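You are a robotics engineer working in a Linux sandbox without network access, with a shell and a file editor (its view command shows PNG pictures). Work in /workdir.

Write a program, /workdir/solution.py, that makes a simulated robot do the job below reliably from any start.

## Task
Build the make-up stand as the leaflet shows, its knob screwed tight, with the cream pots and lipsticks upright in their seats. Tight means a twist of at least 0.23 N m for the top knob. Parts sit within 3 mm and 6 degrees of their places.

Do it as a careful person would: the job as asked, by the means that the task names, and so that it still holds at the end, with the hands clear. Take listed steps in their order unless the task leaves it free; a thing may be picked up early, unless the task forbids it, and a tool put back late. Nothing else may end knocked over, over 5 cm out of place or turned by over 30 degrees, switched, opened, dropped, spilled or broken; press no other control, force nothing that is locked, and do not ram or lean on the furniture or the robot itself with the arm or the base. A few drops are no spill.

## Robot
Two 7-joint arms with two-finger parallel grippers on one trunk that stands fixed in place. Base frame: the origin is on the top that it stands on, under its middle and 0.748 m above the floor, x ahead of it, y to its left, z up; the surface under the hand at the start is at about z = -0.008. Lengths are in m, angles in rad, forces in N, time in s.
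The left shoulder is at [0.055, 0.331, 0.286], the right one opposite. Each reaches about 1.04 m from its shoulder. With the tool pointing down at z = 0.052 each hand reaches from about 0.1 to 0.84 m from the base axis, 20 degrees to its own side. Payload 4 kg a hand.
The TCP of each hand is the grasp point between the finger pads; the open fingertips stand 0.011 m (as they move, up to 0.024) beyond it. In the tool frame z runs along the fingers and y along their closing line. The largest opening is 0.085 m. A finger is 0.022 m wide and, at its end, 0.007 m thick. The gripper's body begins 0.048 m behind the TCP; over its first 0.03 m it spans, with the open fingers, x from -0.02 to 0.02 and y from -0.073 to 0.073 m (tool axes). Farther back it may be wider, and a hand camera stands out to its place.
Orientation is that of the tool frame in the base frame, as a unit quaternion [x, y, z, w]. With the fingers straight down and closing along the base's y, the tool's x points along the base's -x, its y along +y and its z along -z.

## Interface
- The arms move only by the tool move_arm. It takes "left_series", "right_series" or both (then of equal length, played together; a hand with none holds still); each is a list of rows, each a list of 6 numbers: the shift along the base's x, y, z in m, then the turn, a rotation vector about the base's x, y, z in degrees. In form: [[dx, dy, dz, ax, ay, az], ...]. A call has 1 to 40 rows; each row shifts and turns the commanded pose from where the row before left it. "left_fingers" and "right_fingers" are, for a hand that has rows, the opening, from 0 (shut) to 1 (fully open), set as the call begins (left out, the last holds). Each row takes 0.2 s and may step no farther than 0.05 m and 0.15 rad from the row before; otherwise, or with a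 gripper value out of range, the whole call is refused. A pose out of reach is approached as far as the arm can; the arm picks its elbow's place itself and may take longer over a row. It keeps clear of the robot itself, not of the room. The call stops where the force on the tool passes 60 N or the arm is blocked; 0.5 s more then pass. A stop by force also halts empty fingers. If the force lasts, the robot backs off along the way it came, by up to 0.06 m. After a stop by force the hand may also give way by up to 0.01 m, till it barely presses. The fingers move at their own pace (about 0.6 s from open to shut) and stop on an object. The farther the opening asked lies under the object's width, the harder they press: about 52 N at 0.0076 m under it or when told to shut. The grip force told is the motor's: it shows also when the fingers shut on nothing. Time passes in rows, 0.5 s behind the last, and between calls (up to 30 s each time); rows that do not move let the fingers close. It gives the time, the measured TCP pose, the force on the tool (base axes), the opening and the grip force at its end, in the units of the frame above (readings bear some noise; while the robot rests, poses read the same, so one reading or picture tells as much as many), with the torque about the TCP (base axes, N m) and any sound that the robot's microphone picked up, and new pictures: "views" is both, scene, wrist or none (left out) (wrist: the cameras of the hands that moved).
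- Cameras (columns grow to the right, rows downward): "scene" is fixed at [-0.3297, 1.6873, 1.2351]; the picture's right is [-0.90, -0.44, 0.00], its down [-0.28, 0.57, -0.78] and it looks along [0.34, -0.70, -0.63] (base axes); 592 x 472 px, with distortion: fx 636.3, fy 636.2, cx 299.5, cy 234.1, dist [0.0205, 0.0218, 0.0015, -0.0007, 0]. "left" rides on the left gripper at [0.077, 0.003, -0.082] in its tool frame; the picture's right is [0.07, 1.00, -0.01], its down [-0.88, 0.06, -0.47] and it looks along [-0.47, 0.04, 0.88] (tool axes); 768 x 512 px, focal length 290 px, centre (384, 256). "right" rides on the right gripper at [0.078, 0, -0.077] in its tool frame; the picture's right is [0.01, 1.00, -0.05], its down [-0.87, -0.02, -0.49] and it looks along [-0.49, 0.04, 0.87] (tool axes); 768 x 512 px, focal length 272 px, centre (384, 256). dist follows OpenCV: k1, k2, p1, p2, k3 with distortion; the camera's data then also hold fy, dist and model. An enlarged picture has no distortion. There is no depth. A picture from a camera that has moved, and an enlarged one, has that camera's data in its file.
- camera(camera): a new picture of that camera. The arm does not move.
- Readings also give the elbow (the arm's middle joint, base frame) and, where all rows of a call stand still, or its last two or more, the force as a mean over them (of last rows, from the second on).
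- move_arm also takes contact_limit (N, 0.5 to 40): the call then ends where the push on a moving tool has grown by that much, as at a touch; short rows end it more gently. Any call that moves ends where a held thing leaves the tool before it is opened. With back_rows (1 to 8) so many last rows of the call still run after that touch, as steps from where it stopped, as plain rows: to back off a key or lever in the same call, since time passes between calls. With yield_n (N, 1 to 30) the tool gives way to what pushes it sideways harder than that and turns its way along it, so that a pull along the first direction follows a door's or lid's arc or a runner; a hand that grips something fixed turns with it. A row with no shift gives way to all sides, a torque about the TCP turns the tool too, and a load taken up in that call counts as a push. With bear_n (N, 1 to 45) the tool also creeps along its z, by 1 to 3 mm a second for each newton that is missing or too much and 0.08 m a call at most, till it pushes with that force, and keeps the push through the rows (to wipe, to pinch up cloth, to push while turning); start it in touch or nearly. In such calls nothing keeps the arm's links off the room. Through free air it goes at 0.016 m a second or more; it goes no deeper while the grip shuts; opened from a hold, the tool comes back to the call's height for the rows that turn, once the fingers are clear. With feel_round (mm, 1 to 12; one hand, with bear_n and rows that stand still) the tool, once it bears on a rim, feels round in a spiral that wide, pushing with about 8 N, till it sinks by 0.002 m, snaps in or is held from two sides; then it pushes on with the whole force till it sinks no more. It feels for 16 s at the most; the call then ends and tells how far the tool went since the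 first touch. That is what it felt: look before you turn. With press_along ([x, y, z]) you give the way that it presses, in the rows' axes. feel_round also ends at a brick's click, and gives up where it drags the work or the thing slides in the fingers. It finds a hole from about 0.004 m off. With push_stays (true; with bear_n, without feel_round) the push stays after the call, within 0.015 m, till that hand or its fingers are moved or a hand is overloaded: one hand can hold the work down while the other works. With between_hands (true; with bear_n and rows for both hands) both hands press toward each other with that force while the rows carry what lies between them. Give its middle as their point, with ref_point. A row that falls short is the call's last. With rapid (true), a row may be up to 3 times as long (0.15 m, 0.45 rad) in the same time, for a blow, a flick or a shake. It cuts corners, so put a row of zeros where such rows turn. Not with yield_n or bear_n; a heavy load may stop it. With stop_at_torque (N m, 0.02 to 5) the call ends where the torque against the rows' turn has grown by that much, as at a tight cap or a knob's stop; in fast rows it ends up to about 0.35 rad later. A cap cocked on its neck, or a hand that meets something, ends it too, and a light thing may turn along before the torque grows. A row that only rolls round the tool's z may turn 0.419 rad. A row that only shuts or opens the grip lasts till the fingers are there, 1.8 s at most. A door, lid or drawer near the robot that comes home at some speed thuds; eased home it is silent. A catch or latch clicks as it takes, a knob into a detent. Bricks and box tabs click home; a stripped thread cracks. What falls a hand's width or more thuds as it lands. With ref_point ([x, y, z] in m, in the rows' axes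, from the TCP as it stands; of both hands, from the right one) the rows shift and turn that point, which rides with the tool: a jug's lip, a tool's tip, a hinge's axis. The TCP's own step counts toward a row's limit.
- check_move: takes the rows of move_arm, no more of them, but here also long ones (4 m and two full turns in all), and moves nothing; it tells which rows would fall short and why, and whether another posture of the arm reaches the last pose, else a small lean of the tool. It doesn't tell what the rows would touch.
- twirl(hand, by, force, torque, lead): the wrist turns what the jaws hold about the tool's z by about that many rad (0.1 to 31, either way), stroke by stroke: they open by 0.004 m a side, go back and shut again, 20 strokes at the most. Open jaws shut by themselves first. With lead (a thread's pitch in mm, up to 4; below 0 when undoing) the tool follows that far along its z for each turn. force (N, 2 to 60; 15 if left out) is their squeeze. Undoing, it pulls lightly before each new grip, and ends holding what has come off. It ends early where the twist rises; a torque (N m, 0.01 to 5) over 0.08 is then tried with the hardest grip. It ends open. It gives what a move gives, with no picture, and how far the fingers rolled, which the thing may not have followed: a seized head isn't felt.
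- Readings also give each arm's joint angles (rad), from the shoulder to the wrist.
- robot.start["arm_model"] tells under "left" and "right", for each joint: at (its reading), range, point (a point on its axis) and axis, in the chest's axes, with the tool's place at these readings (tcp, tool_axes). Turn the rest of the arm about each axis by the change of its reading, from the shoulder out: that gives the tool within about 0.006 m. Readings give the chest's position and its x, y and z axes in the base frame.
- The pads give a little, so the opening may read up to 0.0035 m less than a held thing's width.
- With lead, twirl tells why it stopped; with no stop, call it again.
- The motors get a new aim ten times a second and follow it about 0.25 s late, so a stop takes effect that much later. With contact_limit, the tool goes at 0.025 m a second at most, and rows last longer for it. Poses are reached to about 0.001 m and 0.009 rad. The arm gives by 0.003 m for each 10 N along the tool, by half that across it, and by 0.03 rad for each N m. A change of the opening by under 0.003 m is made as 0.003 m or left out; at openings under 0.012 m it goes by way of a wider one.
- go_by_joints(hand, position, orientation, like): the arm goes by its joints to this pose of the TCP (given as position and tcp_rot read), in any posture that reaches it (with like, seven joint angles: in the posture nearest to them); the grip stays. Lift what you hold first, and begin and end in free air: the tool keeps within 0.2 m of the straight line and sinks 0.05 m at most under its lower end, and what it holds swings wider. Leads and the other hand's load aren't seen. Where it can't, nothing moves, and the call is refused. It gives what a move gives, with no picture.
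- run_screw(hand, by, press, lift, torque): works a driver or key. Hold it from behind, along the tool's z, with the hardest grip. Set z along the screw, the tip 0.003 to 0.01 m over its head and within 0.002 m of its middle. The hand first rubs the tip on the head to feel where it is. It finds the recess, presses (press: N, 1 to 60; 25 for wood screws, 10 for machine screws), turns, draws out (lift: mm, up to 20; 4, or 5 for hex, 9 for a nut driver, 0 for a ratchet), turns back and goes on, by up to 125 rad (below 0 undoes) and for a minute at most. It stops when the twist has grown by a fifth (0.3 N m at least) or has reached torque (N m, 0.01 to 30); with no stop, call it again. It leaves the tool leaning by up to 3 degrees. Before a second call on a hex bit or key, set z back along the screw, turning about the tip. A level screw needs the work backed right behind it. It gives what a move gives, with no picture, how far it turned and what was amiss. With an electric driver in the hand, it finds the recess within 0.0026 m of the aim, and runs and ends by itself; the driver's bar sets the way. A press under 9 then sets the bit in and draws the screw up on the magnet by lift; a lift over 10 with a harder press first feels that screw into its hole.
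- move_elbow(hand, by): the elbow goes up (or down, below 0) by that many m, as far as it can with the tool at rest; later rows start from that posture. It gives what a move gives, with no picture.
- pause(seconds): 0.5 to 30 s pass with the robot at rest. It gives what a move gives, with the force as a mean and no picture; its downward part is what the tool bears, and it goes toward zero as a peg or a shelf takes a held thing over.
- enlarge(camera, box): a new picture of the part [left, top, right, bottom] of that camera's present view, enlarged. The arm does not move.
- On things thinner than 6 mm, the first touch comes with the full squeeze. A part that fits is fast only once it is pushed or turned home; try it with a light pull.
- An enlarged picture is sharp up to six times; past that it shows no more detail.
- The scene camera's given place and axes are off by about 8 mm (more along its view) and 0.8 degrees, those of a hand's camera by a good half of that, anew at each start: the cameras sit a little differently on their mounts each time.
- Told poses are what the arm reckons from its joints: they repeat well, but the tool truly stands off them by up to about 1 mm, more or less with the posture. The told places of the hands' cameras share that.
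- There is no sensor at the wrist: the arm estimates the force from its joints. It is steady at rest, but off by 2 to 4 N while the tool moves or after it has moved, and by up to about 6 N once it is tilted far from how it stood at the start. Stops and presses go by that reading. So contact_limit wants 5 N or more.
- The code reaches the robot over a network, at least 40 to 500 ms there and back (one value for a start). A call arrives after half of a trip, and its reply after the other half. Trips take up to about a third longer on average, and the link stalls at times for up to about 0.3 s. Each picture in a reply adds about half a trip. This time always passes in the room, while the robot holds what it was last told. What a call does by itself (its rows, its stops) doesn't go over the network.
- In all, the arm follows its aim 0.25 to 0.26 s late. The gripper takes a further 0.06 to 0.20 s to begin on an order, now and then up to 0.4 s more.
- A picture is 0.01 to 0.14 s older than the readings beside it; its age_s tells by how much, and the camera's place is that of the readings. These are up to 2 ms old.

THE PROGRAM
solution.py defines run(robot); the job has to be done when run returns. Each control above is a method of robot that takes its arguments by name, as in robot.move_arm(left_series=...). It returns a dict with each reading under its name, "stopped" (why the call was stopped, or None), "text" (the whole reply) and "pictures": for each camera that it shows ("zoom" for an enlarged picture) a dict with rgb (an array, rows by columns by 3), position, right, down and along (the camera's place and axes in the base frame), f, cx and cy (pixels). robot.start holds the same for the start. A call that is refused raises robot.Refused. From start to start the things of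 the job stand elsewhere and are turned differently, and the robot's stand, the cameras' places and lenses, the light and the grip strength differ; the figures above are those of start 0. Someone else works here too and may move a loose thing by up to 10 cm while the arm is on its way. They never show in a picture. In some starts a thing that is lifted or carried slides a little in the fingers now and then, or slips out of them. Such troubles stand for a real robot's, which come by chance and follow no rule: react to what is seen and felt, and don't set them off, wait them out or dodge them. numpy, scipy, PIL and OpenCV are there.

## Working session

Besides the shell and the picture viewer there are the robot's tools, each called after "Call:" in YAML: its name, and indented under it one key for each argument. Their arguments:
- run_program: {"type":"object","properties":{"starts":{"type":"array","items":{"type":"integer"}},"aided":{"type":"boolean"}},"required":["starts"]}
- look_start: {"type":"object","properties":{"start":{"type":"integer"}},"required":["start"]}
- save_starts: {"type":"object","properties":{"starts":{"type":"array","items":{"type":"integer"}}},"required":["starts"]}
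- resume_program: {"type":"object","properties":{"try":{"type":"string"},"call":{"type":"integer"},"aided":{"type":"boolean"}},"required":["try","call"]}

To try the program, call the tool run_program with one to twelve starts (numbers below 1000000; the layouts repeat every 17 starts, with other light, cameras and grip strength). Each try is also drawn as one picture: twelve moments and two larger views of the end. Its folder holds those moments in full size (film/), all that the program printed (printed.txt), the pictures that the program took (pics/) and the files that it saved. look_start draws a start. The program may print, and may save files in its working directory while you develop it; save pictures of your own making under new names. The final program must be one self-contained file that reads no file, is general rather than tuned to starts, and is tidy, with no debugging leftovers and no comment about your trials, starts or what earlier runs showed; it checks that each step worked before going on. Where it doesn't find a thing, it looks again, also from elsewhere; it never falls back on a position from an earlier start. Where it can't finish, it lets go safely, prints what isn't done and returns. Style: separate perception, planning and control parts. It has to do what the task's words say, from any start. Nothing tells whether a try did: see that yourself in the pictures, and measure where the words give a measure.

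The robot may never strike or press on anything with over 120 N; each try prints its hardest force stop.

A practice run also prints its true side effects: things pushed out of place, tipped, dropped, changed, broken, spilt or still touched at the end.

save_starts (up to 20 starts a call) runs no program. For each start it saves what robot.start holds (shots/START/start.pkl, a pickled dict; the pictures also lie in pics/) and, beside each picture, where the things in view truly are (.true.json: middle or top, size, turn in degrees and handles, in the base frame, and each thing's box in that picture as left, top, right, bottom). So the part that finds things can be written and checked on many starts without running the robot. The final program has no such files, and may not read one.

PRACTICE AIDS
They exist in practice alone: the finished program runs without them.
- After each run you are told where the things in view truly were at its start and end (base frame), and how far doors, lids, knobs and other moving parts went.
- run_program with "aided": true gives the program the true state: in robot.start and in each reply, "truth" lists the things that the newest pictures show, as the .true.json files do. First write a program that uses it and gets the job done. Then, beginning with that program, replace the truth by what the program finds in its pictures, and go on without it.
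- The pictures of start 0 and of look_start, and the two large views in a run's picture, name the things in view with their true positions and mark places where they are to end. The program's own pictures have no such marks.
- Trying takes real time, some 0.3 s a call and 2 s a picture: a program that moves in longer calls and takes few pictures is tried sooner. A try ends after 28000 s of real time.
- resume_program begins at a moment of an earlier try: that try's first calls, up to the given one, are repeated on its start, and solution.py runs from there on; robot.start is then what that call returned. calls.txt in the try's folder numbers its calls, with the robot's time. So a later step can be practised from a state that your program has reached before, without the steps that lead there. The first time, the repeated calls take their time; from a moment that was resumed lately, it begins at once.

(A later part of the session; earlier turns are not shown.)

View /tmp/m.png

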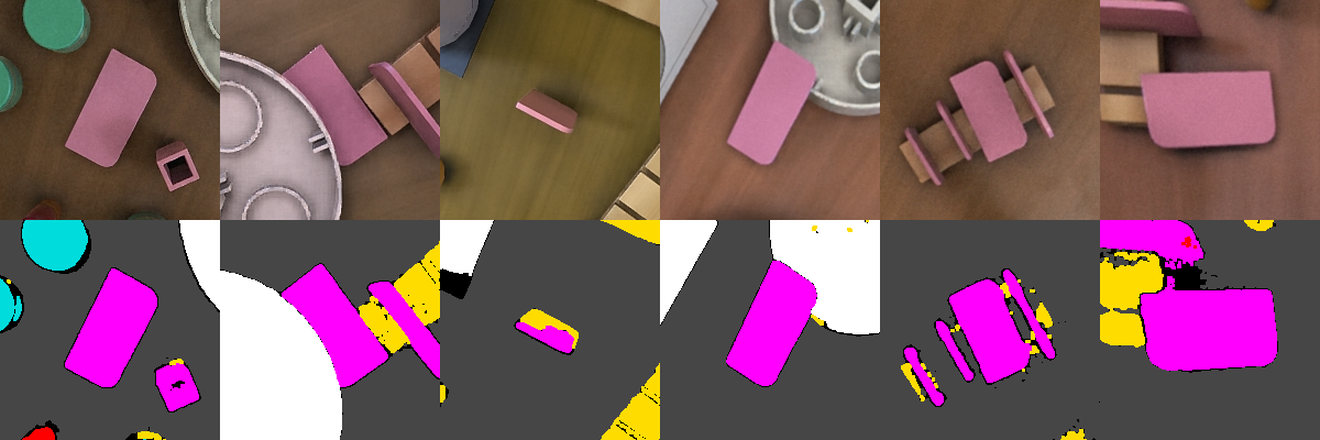

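```bash
cd /workdir && wc -l src/* && cat src/a_geom.py src/b_shapes.py
```

```text
   122 src/a_geom.py
   287 src/b_shapes.py
   212 src/c_fit.py
   327 src/d_find.py
    77 src/dd_close.py
   138 src/e_scene.py
    77 src/f_kin.py
   202 src/g_space.py
   302 src/h_plan.py
   195 src/i_arm.py
   192 src/j_scout.py
   257 src/k_handler.py
   135 src/l_job.py
  2523 total
"""Builds the make-up stand with a two-armed robot.

Parts of this file: geometry, the kit's shapes, perception, planning, control, and the job itself.
Lengths are in m and angles in rad. A pose is a 4 x 4 matrix.
"""
import contextlib
import copy
import functools
import itertools
import math
from collections import Counter, namedtuple

import cv2
import numpy as np
from scipy import ndimage
from scipy.optimize import least_squares, linear_sum_assignment
from scipy.spatial.transform import Rotation

# =====================================================================================
# Geometry
# =====================================================================================

MM = 1e-3
DEG = math.pi / 180
UP = np.array([0.0, 0.0, 1.0])


def rot(vector):
    """Rotation matrices of rotation vectors."""
    return Rotation.from_rotvec(vector).as_matrix()


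def rotvec(matrix):
    return Rotation.from_matrix(matrix).as_rotvec()


def rot_x(angle):
    return rot([angle, 0, 0])


def rot_y(angle):
    return rot([0, angle, 0])


def rot_z(angle):
    return rot([0, 0, angle])


def pose(position=(0, 0, 0), axes=None):
    result = np.eye(4)
    result[:3, 3] = position
    if axes is not None:
        result[:3, :3] = axes
    return result


def upright(x, y, z, yaw=0.0):
    return pose((x, y, z), rot_z(yaw))


def inverse(frame):
    return pose(-frame[:3, :3].T @ frame[:3, 3], frame[:3, :3].T)


def apply(frame, points):
    return np.asarray(points, float) @ frame[:3, :3].T + frame[:3, 3]


def shifted(frame, by):
    return pose(by) @ frame


def raised(frame, by):
    return shifted(frame, by * UP)


def yaw_of(frame):
    return math.atan2(frame[1, 0], frame[0, 0])


def tilt_of(frame):
    return math.acos(np.clip(frame[2, 2], -1, 1))


def wrap(angle, period=2 * math.pi):
    return (angle + period / 2) % period - period / 2


def heading(angle):
    return np.array([math.cos(angle), math.sin(angle), 0.0])


def norm(vectors):
    return np.linalg.norm(vectors, axis=-1)


def unit(vectors):
    return vectors / np.maximum(norm(vectors), 1e-12)[..., None]


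def difference(first, second):
    """The shift and the turn that lead from the second pose to the first, as six numbers."""
    return np.r_[first[:3, 3] - second[:3, 3], rotvec(first[:3, :3] @ second[:3, :3].T)]


def gap(first, second):
    """Distance and angle between two poses."""
    return norm(difference(first, second).reshape(2, 3))


def passes(points, eye, centre, radius):
    """Which of the lines from the points to the eye pass through a ball."""
    rays = points - eye
    share = np.clip(rays @ (centre - eye) / np.maximum((rays ** 2).sum(-1), 1e-12), 0, 1)
    return norm(eye + share[:, None] * rays - centre) < radius


def tool_axes(yaw, lean=0.0):
    """Fingers down, with the camera's side towards yaw; the wrist leans to that side by lean."""
    return rot_z(yaw) @ rot_y(lean) @ np.diag([1.0, -1.0, -1.0])


# =====================================================================================
# Shapes of the kit and of the hand
# =====================================================================================

class Solid:
    """An upright box or cylinder, perhaps with a bore of the same form and with rounded edges."""

    def __init__(self, half, bottom, top, frame=None, bore=0.0, fillet=0.0):
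        self.round = np.isscalar(half)
        self.half = np.array([half, half] if self.round else half, float)
        self.bottom, self.top, self.bore, self.fillet = bottom, top, bore, fillet
        self.frame = np.eye(4) if frame is None else frame
        self.corners = apply(self.frame, self._corners())

    def loop(self, height, half=None, count=64):
        """The outline at a height, anticlockwise, in the frame of the thing."""
        half = self.half if half is None else half
        angles = np.linspace(0, 2 * math.pi, count + 1)
        flat = np.c_[np.cos(angles), np.sin(angles)] if self.round else \
            np.array([[1, 1], [-1, 1], [-1, -1], [1, -1], [1, 1]])
        return apply(self.frame, np.c_[flat * half, np.full(len(flat), height)])

    def _corners(self):
        """Points whose convex hull is the solid."""
        count, rings = 64 if self.round else 16 if self.fillet else 4, []
        outward = np.array([heading(turn)[:2] for turn in (np.arange(count) + 0.5) * 2 * math.pi / count])
        core = (outward if self.round else np.sign(outward)) * (self.half - self.fillet)
        for angle in np.linspace(0, math.pi / 2, 5 if self.fillet else 1):
            flat, drop = core + outward * self.fillet * math.cos(angle), self.fillet * (1 - math.sin(angle))
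            rings += [np.c_[flat, np.full(count, height)] for height in (self.top - drop, self.bottom + drop)]
        return np.vstack(rings)

    def distance(self, points):
        """Signed distance of points that are given in the frame of the thing."""
        local = apply(inverse(self.frame), points)
        flat = norm(local[..., :2])[..., None] if self.round else np.abs(local[..., :2])
        side = flat - self.half[:flat.shape[-1]]
        if self.bore:
            side = np.maximum(side, self.bore - flat.max(-1, keepdims=True))
        over = np.concatenate([side, np.maximum(local[..., 2:] - self.top, self.bottom - local[..., 2:])], axis=-1)
        return norm(np.maximum(over, 0)) + np.minimum(over.max(-1), 0)

    def crossing(self, points, eye):
        """How far the lines from the points to the eye run through the solid."""
        back = inverse(self.frame)
        start = apply(back, points)
        ray = apply(back, eye) - start + 1e-12
        low, high = np.sort((np.array([[self.bottom], [self.top]]) - start[:, 2]) / ray[:, 2], axis=0)
        low, high = np.maximum(low, 0), np.minimum(high, 1)

        def inside(half):
            if self.round:
                a, b = (ray[:, :2] ** 2).sum(1), (ray[:, :2] * start[:, :2]).sum(1)
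                root = np.sqrt(np.maximum(b ** 2 - a * ((start[:, :2] ** 2).sum(1) - half[0] ** 2), 0))
                enter, leave = (-b - root) / a, (-b + root) / a
            else:
                first, second = (-half - start[:, :2]) / ray[:, :2], (half - start[:, :2]) / ray[:, :2]
                enter, leave = np.minimum(first, second).max(1), np.maximum(first, second).min(1)
            return np.maximum(np.minimum(leave, high) - np.maximum(enter, low), 0)

        return (inside(self.half) - (inside(np.full(2, self.bore)) if self.bore else 0)) * norm(ray)


OUTLINE, BRIGHT_INSIDE, CREASE = range(3)
UPRIGHT, ON_SIDE, ON_FACE, ON_HEAD = np.eye(3), rot_y(math.pi / 2), rot_x(math.pi / 2), rot_y(math.pi)


class Shape:
    """A part with its origin in the middle of its underside.

    outlined are the solids whose silhouettes show. lines are (points, style) of further edges, with
    the top face on their left. patch are the corners of what shows its colour. symmetry is the number
    of like places round z, 0 for a round part. tipped are the turns in which it may come to lie.
    """

    def __init__(self, colour, symmetry, outlined, others=(), lines=(), patch=None, tipped=()):
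        self.colour, self.symmetry = colour, symmetry
        self.outlined, self.solids, self.lines = list(outlined), [*outlined, *others], list(lines)
        self.corners = np.vstack([solid.corners for solid in self.solids])
        self.patch = self.solids[0].corners if patch is None else patch
        self.height = self.corners[:, 2].max()
        self.radius = norm(self.corners[:, :2]).max()
        self.half = self.corners[:, :2].max(0)
        self.bound = norm(self.corners - UP * self.height / 2).max()
        inside = np.mgrid[-0.8:0.8:7j, -0.8:0.8:7j, 0.05:0.9:6j].reshape(3, -1).T * [*self.half, self.height]
        self.core = inside[self.distance(inside) < 0]
        self.rests = [self.resting(axes) for axes in (UPRIGHT, *tipped)]

    def resting(self, axes):
        """Its pose when it has these axes and rests on the middle of a level."""
        return pose(-axes[:, 2] * [1, 1, 0] * self.height / 2 - UP * (self.corners @ axes[2]).min(), axes)

    def distance(self, points):
        return np.min([solid.distance(points) for solid in self.solids], axis=0)


# Sizes in mm that several parts share.
FOOT_TOP, POST_TOP, STUD_TOP = 17.0, 150.0, 166.7
TIER_FLOOR, TIER_WALL, HUB_HALF, HUB_TOP, BORE_HALF, SLEEVE_TOP = 4.0, 3.1, 12.9, 30.0, 7.5, 75.0
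DISC_RADII = {"large tier": 100.0, "small tier": 75.0, "foot": 75.0}


def tier_shape(u, radius, rim_top, seat_at, seat_bore, seat_top):
    """A tier, with the poses of what stands in its slots and seats."""
    inside, slot_half, guide = radius - TIER_WALL, 2.47, 2.85
    quarters = np.arange(4) * math.pi / 2
    seats = [pose(heading(turn + math.pi / 4) * seat_at * u, rot_z(turn + math.pi / 4)) for turn in quarters]
    tubes = [Solid(radius * u, 0, rim_top * u, bore=inside * u),
             Solid((HUB_HALF * u, HUB_HALF * u), 0, HUB_TOP * u, bore=BORE_HALF * u),
             *(Solid((seat_bore + 2.9) * u, 0, seat_top * u, seat, seat_bore * u) for seat in seats)]
    guides = []
    for turn, side, middle in itertools.product(quarters, (-1, 1), (HUB_HALF + 4.8, inside - 4.8)):
        frame = upright(0, 0, 0, turn) @ pose((middle * u, side * (slot_half + guide / 2) * u, 0))
        guides.append(Solid((4.8 * u, guide / 2 * u), 0, (rim_top - 0.55) * u, frame))
    lines = [solid.loop(solid.top) for solid in tubes]
    lines += [solid.loop(solid.top, solid.bore)[::-1] for solid in tubes]
    lines += [solid.loop(solid.top)[i:i + 2] for solid in guides for i in (0, 2)]
    shape = Shape("white", 4, [], [*tubes, *guides, Solid(radius * u, 0, TIER_FLOOR * u)],
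                  [(line, BRIGHT_INSIDE) for line in lines])
    shape.seats = [raised(seat, TIER_FLOOR * u) for seat in seats]
    shape.slots = [upright(0, 0, TIER_FLOOR * u, turn) @ pose(((HUB_HALF + inside) / 2 * u, 0, 0)) for turn in quarters]
    return shape


def post_shape(u):
    bar = Solid((6.9 * u, 6.9 * u), (FOOT_TOP - 1) * u, POST_TOP * u, fillet=1.2 * u)
    stud = Solid(3.97 * u, (POST_TOP - 5) * u, STUD_TOP * u, fillet=0.85 * u)
    return Shape("gold", 4, [bar, stud], lines=[(stud.loop(stud.top, 3.1 * u), BRIGHT_INSIDE)])


def foot_shape(u):
    post = post_shape(u)
    return Shape("white or gold", 4, [Solid(DISC_RADII["foot"] * u, 0, FOOT_TOP * u, fillet=2 * u), *post.solids], lines=post.lines)


def divider_shape(u, half, height):
    thick, corner = 1.92, 9.7
    plate = Solid((half * u, thick * u), 0, height * u)
    bend = np.linspace(0, math.pi / 2, 7)
    side = np.r_[[[half, 0]], np.c_[half - corner * (1 - np.cos(bend)), height - corner * (1 - np.sin(bend))]]
    plate.corners = np.array([[x * i, thick * j, z] for x, z in side for i in (-1, 1) for j in (-1, 1)]) * u
    top = plate.loop(plate.top, plate.half - [corner * u, 0])
    return Shape("pink", 2, [plate], lines=[(top[i:i + 2], CREASE) for i in (0, 2)], tipped=[ON_FACE])


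def sleeve_shape(u):
    tube = Solid((10.9 * u, 10.9 * u), 0, SLEEVE_TOP * u, bore=BORE_HALF * u)
    return Shape("pink", 4, [tube], lines=[(tube.loop(tube.top, tube.bore)[::-1], BRIGHT_INSIDE)], tipped=[ON_SIDE])


def pot_shape(u):
    jar, band = Solid(21 * u, 0, 38 * u, fillet=2.2 * u), Solid(21.2 * u, 25.3 * u, 27.9 * u)
    return Shape("teal", 0, [jar], [band], [(band.loop(height), OUTLINE) for height in (band.bottom, band.top)],
                 patch=Solid(21.2 * u, 20 * u, jar.top).corners, tipped=[ON_SIDE])


def lipstick_shape(u):
    case, cap = Solid(9.95 * u, 0, 72 * u, fillet=1.7 * u), Solid(9.95 * u, 24.4 * u, 72 * u)
    return Shape("red", 0, [case], lines=[(cap.loop(cap.bottom), OUTLINE), (cap.loop(cap.top, 9.1 * u), CREASE)],
                 patch=cap.corners, tipped=[ON_SIDE])


def knob_shape(u):
    return Shape("gold", 0, [Solid(15.65 * u, 17.1 * u, 33.1 * u, fillet=3 * u), Solid(10.4 * u, 0, 21 * u)],
                 tipped=[ON_SIDE, ON_HEAD])


def kit_shapes(scale):
    """The parts' shapes. Their sizes above are in mm, and scale is how much larger this kit is."""
    u = scale * MM
    return {"foot": foot_shape(u), "post": post_shape(u),
            "large tier": tier_shape(u, DISC_RADII["large tier"], rim_top=21.6, seat_at=57.95, seat_bore=21.95, seat_top=11.45),
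            "small tier": tier_shape(u, DISC_RADII["small tier"], rim_top=19.6, seat_at=47, seat_bore=10.75, seat_top=19.5),
            "long divider": divider_shape(u, half=41.25, height=41.8),
            "short divider": divider_shape(u, half=28.9, height=34),
            "sleeve": sleeve_shape(u), "pot": pot_shape(u), "lipstick": lipstick_shape(u), "knob": knob_shape(u),
            "rack": Shape("table", 2, [Solid((23 * u, 24 * u), 0, 16 * u)])}


class Thing:
    """A part at a pose."""

    def __init__(self, kind, shape, frame):
        self.kind, self.shape, self.pose = kind, shape, frame

    @property
    def middle(self):
        return apply(self.pose, UP * self.shape.height / 2)

    @property
    def corners(self):
        return apply(self.pose, self.shape.corners)

    @property
    def tipped(self):
        return tilt_of(self.pose) > 20 * DEG

    def at(self, frame):
        return Thing(self.kind, self.shape, frame)

    def distance(self, points):
        return self.shape.distance(apply(inverse(self.pose), points))

    def hides(self, points, eye, owners=None):
        """Which points it hides from the eye. A point is not hidden by the solid that owns it."""
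        hidden = np.zeros(len(points), bool)
        if not passes(points, eye, self.middle, self.shape.bound).any():
            return hidden
        back = inverse(self.pose)
        points, eye = apply(back, points), apply(back, eye)
        for index, solid in enumerate(self.shape.solids):
            hidden |= (solid.crossing(points, eye) > 0.8 * MM) & (owners != index)
        return hidden


def turned(thing, degrees):
    """The thing turned round the vertical through its middle by each of some angles."""
    return [thing.at(pose(thing.middle, rot_z(turn * DEG)) @ shifted(thing.pose, -thing.middle)) for turn in degrees]


def like_turns(symmetry):
    """The turns round z that leave a part looking the same."""
    count = symmetry or 24
    return np.array([upright(0, 0, 0, 2 * math.pi * i / count) for i in range(count)])


def finger_reach(width):
    """How far the fingertips stand beyond the TCP at an opening."""
    return math.sqrt(0.0575 ** 2 - (width / 2 - 0.0057) ** 2) - 0.033


@functools.lru_cache(64)
def hand_shape(width, pad=0.0):
    """What a hand's camera sees of the gripper at an opening, in the tool's frame and thickened by pad."""
    def block(half_x, inner, outer, back, front, side, lean=0.0):
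        frame = pose((0, side * (inner + outer) / 2, (back + front) / 2), rot_x(side * lean))
        half_z = (front - back) / 2 / math.cos(lean) + pad
        return Solid((half_x + pad, (outer - inner) / 2 + pad), -half_z, half_z, frame)

    half, tip = width / 2, finger_reach(width)
    solids = [Solid(0.038 + pad, -0.14, -0.1), block(0.02, -0.042, 0.042, -0.1, -0.06, 1),
              block(0.017, -0.022, 0.022, -0.07, -0.047, 1)]
    for side in (-1, 1):
        solids += [block(0.011, half, half + 0.007, tip - 0.0375, tip, side),
                   block(0.008, half + 0.003, half + 0.013, tip - 0.04, tip - 0.006, side),
                   block(0.014, half + 0.003, half + 0.031, tip - 0.057, tip - 0.037, side)]
        lean = math.atan2(0.0057 - half, tip + 0.033)
        solids += [block(0.0195, half / 2 + 0.003, half / 2 + 0.017, -0.078, tip - 0.038, side, lean),
                   block(0.014, half / 2 + 0.017, half / 2 + 0.05, -0.085, tip - 0.05, side, lean + 0.45)]
    return Shape("black", 1, [], solids)


def packed(low, high, radius):
    """Balls, as rows of x, y, z and radius, that cover a box."""
    low, high = np.sort([low, high], axis=0)
    inset = np.minimum(0.8 * radius, (high - low) / 2)
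    rows = [np.linspace(a, b, math.ceil((b - a) / (1.2 * radius) - 1e-6) + 1) for a, b in zip(low + inset, high - inset)]
    return np.array([(*centre, radius) for centre in itertools.product(*rows)])


@functools.lru_cache(64)
def hand_balls(width):
    """The hand with its camera and wrist at an opening, as balls in the tool's frame."""
    half, tip = width / 2, finger_reach(width)
    links = 0.062 + 0.33 * half
    finger = np.vstack([packed((-0.011, half, tip - 0.007), (0.011, half + 0.007, tip), 0.004),
                        packed((-0.011, half, tip - 0.04), (0.011, half + 0.013, tip - 0.006), 0.007),
                        packed((-0.014, half + 0.003, tip - 0.06), (0.014, half + 0.031, tip - 0.037), 0.013),
                        packed((-0.02, 0.022, -0.08), (0.02, links, tip - 0.056), 0.018)])
    return np.vstack([finger, finger * [1, -1, 1, 1],
                      packed((-0.02, -0.022, -0.07), (0.02, 0.022, -0.048), 0.014),
                      packed((-0.02, -0.045, -0.1), (0.02, 0.045, -0.065), 0.025),
                      packed((-0.055, -0.017, -0.119), (-0.031, 0.017, -0.082), 0.015),
                      packed((0.065, -0.021, -0.114), (0.098, 0.021, -0.083), 0.016),
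                      packed((0.03, -0.045, -0.163), (0.082, 0.045, -0.12), 0.027),
                      [(0, 0, z, radius) for z, radius in zip(np.linspace(-0.125, -0.31, 6), np.linspace(0.044, 0.06, 6))]])


def thing_balls(thing):
    """Balls that cover a thing."""
    shape = thing.shape
    radius = max(min(*shape.half, shape.height / 2, 0.015), 0.006) * 1.25
    balls = packed((*-shape.half, 0), (*shape.half, shape.height), radius)
    balls = balls[shape.distance(balls[:, :3]) < radius]
    return np.c_[apply(thing.pose, balls[:, :3]), balls[:, 3]]
```

```bash
cd /workdir && cat src/c_fit.py
```

```text
# =====================================================================================
# Perception: pictures, and fitting shapes to their edges
# =====================================================================================

def told_camera(picture):
    return pose(picture["position"], rot(rotvec(np.c_[picture["right"], picture["down"], picture["along"]])))


class View:
    """A picture with the pose of its camera. screens are the robot's own parts, which may hide things."""

    def __init__(self, picture, correction=np.eye(4), screens=()):
        self.told = told_camera(picture)
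        self.camera, self.screens, self.masks = self.told @ correction, list(screens), {}
        self.focal, self.centre = picture["f"], np.array([picture["cx"], picture["cy"]]) - 0.5
        self.size = np.array(picture["rgb"].shape[1::-1])
        self.rgb = picture["rgb"]
        self.enlarged = self.focal > 0.5 * self.size[0]

    @property
    @functools.lru_cache(6)
    def colours(self):
        return cv2.GaussianBlur(np.float32(self.rgb), (0, 0), 0.8)

    @property
    @functools.lru_cache(6)
    def levels(self):
        """The brightness round each pixel, in a picture of a quarter of the size."""
        return cv2.GaussianBlur(cv2.pyrDown(cv2.pyrDown(self.colours)), (0, 0), 1.4) + 10

    @property
    def eye(self):
        return self.camera[:3, 3]

    def project(self, points):
        local = apply(inverse(self.camera), points)
        return self.centre + self.focal * local[..., :2] / np.maximum(local[..., 2:], 1e-3)

    def on_level(self, pixels, height):
        """Where the rays through the pixels reach a height."""
        flat = (np.asarray(pixels) - self.centre) / self.focal
        rays = np.concatenate([flat, np.ones_like(flat[..., :1])], axis=-1) @ self.camera[:3, :3].T
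        return self.eye + rays * (height - self.eye[2]) / np.minimum(rays[..., 2:], -1e-3)

    def shows(self, pixels, border=3):
        return ((pixels >= border) & (pixels < self.size - 1 - border)).all(-1)

    def pixel_size(self, point):
        return max(apply(inverse(self.camera), point)[2], 0.02) / self.focal

    def laid_flat(self, image, corner, step, cells):
        """The image as a level grid shows it. Its first index counts steps along x from the corner."""
        lens = np.array([[self.focal, 0, self.centre[0]], [0, self.focal, self.centre[1]], [0, 0, 1]])
        matrix = lens @ self.camera[:3, :3].T @ np.c_[[0, step, 0], [step, 0, 0], corner - self.eye]
        flat = cv2.warpPerspective(image, matrix, tuple(cells[::-1]), flags=cv2.INTER_NEAREST | cv2.WARP_INVERSE_MAP)
        rows, columns = np.ogrid[:cells[0], :cells[1]]
        return flat * (matrix[2, 0] * columns > -matrix[2, 1] * rows - matrix[2, 2])

    def stencil(self, points):
        """The pixels that the convex hull of the points covers."""
        image = np.zeros(self.size[::-1], np.uint8)
        hull = cv2.convexHull(np.int32(np.clip(self.project(points), -1e4, 1e4).round()))
        return cv2.fillConvexPoly(image, hull, 1) > 0


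def sample(image, pixels):
    """Values of an image between its pixels."""
    flat = np.float32(pixels).reshape(-1, 2)
    padded = np.zeros((-(-max(len(flat), 1) // 1024) * 1024, 2), np.float32)
    padded[:len(flat)] = np.clip(flat, -1e4, 1e4)
    values = cv2.remap(image, padded.reshape(-1, 1024, 2), None, cv2.INTER_LINEAR, borderMode=cv2.BORDER_REPLICATE)
    return values.reshape(len(padded), -1)[:len(flat)].reshape(np.shape(pixels)[:-1] + image.shape[2:])


class Edges:
    """Points on the edges of a thing that a view should show, with their outward normals in it."""

    def __init__(self, thing, view, others=(), spacing=1.5 * MM):
        lines = []
        for index, solid in enumerate(thing.shape.outlined):
            flat = np.float32(view.project(apply(thing.pose, solid.corners)))
            hull = cv2.convexHull(flat, clockwise=True, returnPoints=False).ravel()
            lines.append((solid.corners[np.r_[hull, hull[0]]], OUTLINE, index))
        lines += [(line, style, -1) for line, style in thing.shape.lines]
        parts = []
        for line, style, owner in lines:
            run = np.r_[0, np.cumsum(norm(np.diff(line, axis=0)))]
            count = max(int(run[-1] / spacing), 1)
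            places = (np.arange(count) + 0.5) * run[-1] / count
            piece = np.searchsorted(run, places) - 1
            along = unit(line[piece + 1] - line[piece])
            parts.append(np.c_[line[piece] + along * (places - run[piece])[:, None], along,
                               np.full(count, style), np.full(count, owner)])
        table = np.vstack(parts)
        points = apply(thing.pose, table[:, :3])
        pixels = view.project(points)
        unshortened = norm(np.cross(unit(points - view.eye), table[:, 3:6] @ thing.pose[:3, :3].T))
        seen = np.diff(np.cumsum(np.minimum(unshortened + 0.1, 1)).astype(int), prepend=0) > 0
        seen &= view.shows(pixels) & ~thing.hides(points, view.eye, table[:, 7])
        for other in (*others, *view.screens):
            seen[seen] = ~other.hides(points[seen], view.eye)
        table, pixels = table[seen], pixels[seen]
        along = unit(view.project(apply(thing.pose, table[:, :3] + 0.1 * MM * table[:, 3:6])) - pixels)
        self.view, self.local, self.styles, self.owners = view, table[:, :3], table[:, 6], table[:, 7]
        self.normals = np.c_[-along[:, 1], along[:, 0]]
        self.pixel = view.pixel_size(points[seen].mean(0) if seen.any() else thing.middle)

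    def strengths(self, pixels):
        """How strongly the picture changes across the edges, at pixels given as (edge, any, 2)."""
        normals = self.normals[:, None]
        view = self.view
        change = sample(view.colours, pixels - normals) - sample(view.colours, pixels + normals)
        red, green, blue = np.moveaxis(change / sample(view.levels, pixels / 4), -1, 0)
        colour, light = np.hypot(red - green, blue - green), (red + green + blue) / 3
        styles = self.styles[:, None]
        return np.where(styles == BRIGHT_INSIDE, np.maximum(light, 0),
                        np.hypot(colour, light * np.where(styles == CREASE, 1.0, 0.5)))

    def nearest(self, frame, reach):
        """The edges in the picture near those of the thing at a pose: their pixels and their weights."""
        pixels = self.view.project(apply(frame, self.local))
        reach = max(reach / self.pixel, 2.0)
        steps = np.arange(-math.ceil(reach) - 1, math.ceil(reach) + 2)
        across = pixels[:, None] + steps[:, None] * self.normals[:, None]
        along = self.normals[:, None, ::-1] * [1, -1]
        profile = np.mean([self.strengths(across + shift * along) for shift in (-1.5, 0, 1.5)], axis=0)
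        before, here, after = profile[:, :-2], profile[:, 1:-1], profile[:, 2:]
        merit = ((here >= before) & (here > after)) * np.sqrt(here) * np.exp(-(steps[1:-1] / reach) ** 2)
        rows, best = np.arange(len(pixels)), merit.argmax(1)
        before, here, after = before[rows, best], here[rows, best], after[rows, best]
        offsets = steps[1:-1][best] + np.clip(0.5 * (after - before) / (2 * here - before - after + 1e-9), -1, 1)
        rise = here - np.percentile(profile, 20, axis=1)
        return pixels + offsets[:, None] * self.normals, np.clip((rise - 0.012) / 0.03, 0, 1) * (merit[rows, best] > 0)


class Fit:
    """The pose at which a thing's edges meet those in some views.

    doubt holds the standard deviations of the thing's given pose, three shifts and three turns along
    axes. quality is the share of its edges that the pictures show where the fitted pose has them, and
    weakest is that share among the edges of the worst direction.
    """

    def __init__(self, thing, views, doubt, others=(), reach=3 * MM, axes=np.eye(3), start=None, spacing=1.5 * MM):
        frame = thing.pose if start is None else start
        pivot = UP * thing.shape.height / 2
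        both = np.kron(np.eye(2), axes)
        prior = both @ np.diag(1 / np.square(doubt)) @ both.T
        for window in np.geomspace(reach, 0.6 * MM, 5 if reach > 1.5 * MM else 2):
            edges = [Edges(thing.at(frame), view, others, spacing) for view in views]
            edges = [each for each in edges if len(each.local)]
            found = [each.nearest(frame, window) for each in edges]
            for _ in range(4):
                middle = apply(frame, pivot)
                away = np.r_[middle - thing.middle, rotvec(frame[:3, :3] @ thing.pose[:3, :3].T)]
                normal, right = prior.copy(), -prior @ away
                for each, (pixels, weights) in zip(edges, found):
                    misses, slopes = self._misses(each, frame, pixels, middle)
                    noise = max(0.5, 0.25 * MM / each.pixel)
                    weights = weights / (1 + (misses / max(0.3 * window / each.pixel, 0.7)) ** 2) ** 2 / noise ** 2
                    normal += slopes.T @ (slopes * weights[:, None])
                    right += slopes.T @ (misses * weights)
                step = np.linalg.solve(normal, right)
                frame = pose(middle + step[:3], rot(step[3:])) @ shifted(frame, -middle)
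        self.pose = frame
        self.doubt = np.sqrt(np.diag(np.linalg.inv(normal)))
        hits = [weights * (np.abs(self._misses(each, frame, pixels, middle)[0]) < max(1.2, 0.35 * MM / each.pixel))
                for each, (pixels, weights) in zip(edges, found)]
        self.count = sum(map(len, hits))
        self.quality = self.weakest = sum(map(np.sum, hits)) / max(self.count, 15)
        for each, hit in zip(edges, hits):
            facing = (each.normals @ np.array([heading(turn * 15 * DEG)[:2] for turn in range(12)]).T) ** 8
            self.weakest = min(self.weakest, ((hit @ facing + 1) / (facing.sum(0) + 1)).min())

    @staticmethod
    def _misses(edges, frame, pixels, middle):
        """How far the found edges lie from the thing's, in pixels, and how a change of pose moves these."""
        view = edges.view
        points = apply(frame, edges.local)
        local = apply(inverse(view.camera), points)
        flat = local[:, :2] / local[:, 2:]
        slope = np.c_[edges.normals, -(edges.normals * flat).sum(1)] * view.focal / local[:, 2:] @ view.camera[:3, :3].T
        misses = ((pixels - view.centre - view.focal * flat) * edges.normals).sum(1)
        return misses, np.c_[slope, np.cross(points - middle, slope)]


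def best_of(fits):
    """The best of some fits, which are made only till one of them is very good."""
    made = []
    for fit in fits:
        made.append(fit)
        if fit.quality > 0.93 and fit.weakest > 0.75:
            break
    return max(made, key=lambda fit: fit.quality + 0.3 * fit.weakest)


def slide(things, view, others, reach, plane=np.eye(3, 2)):
    """That of the things which meets most edges when it is shifted in a plane by up to reach, so shifted."""
    best, best_score = things[0], 0.0
    for thing in things:
        edges = Edges(thing, view, others, np.clip(thing.shape.radius / 16, MM, 6 * MM))
        if len(edges.local) < 8:
            continue
        steps = np.linspace(-reach, reach, 2 * int(np.clip(reach / (edges.pixel * 1.5), 1, 16)) + 1)
        shifts = np.array(list(itertools.product(steps, steps))) @ plane.T
        pixels = view.project(apply(thing.pose, edges.local)[:, None] + shifts)
        scores = (np.minimum(edges.strengths(pixels), 0.12) * view.shows(pixels)).mean(0)
        if scores.max() > best_score:
            best, best_score = thing.at(shifted(thing.pose, shifts[scores.argmax()])), scores.max()
    return best
```

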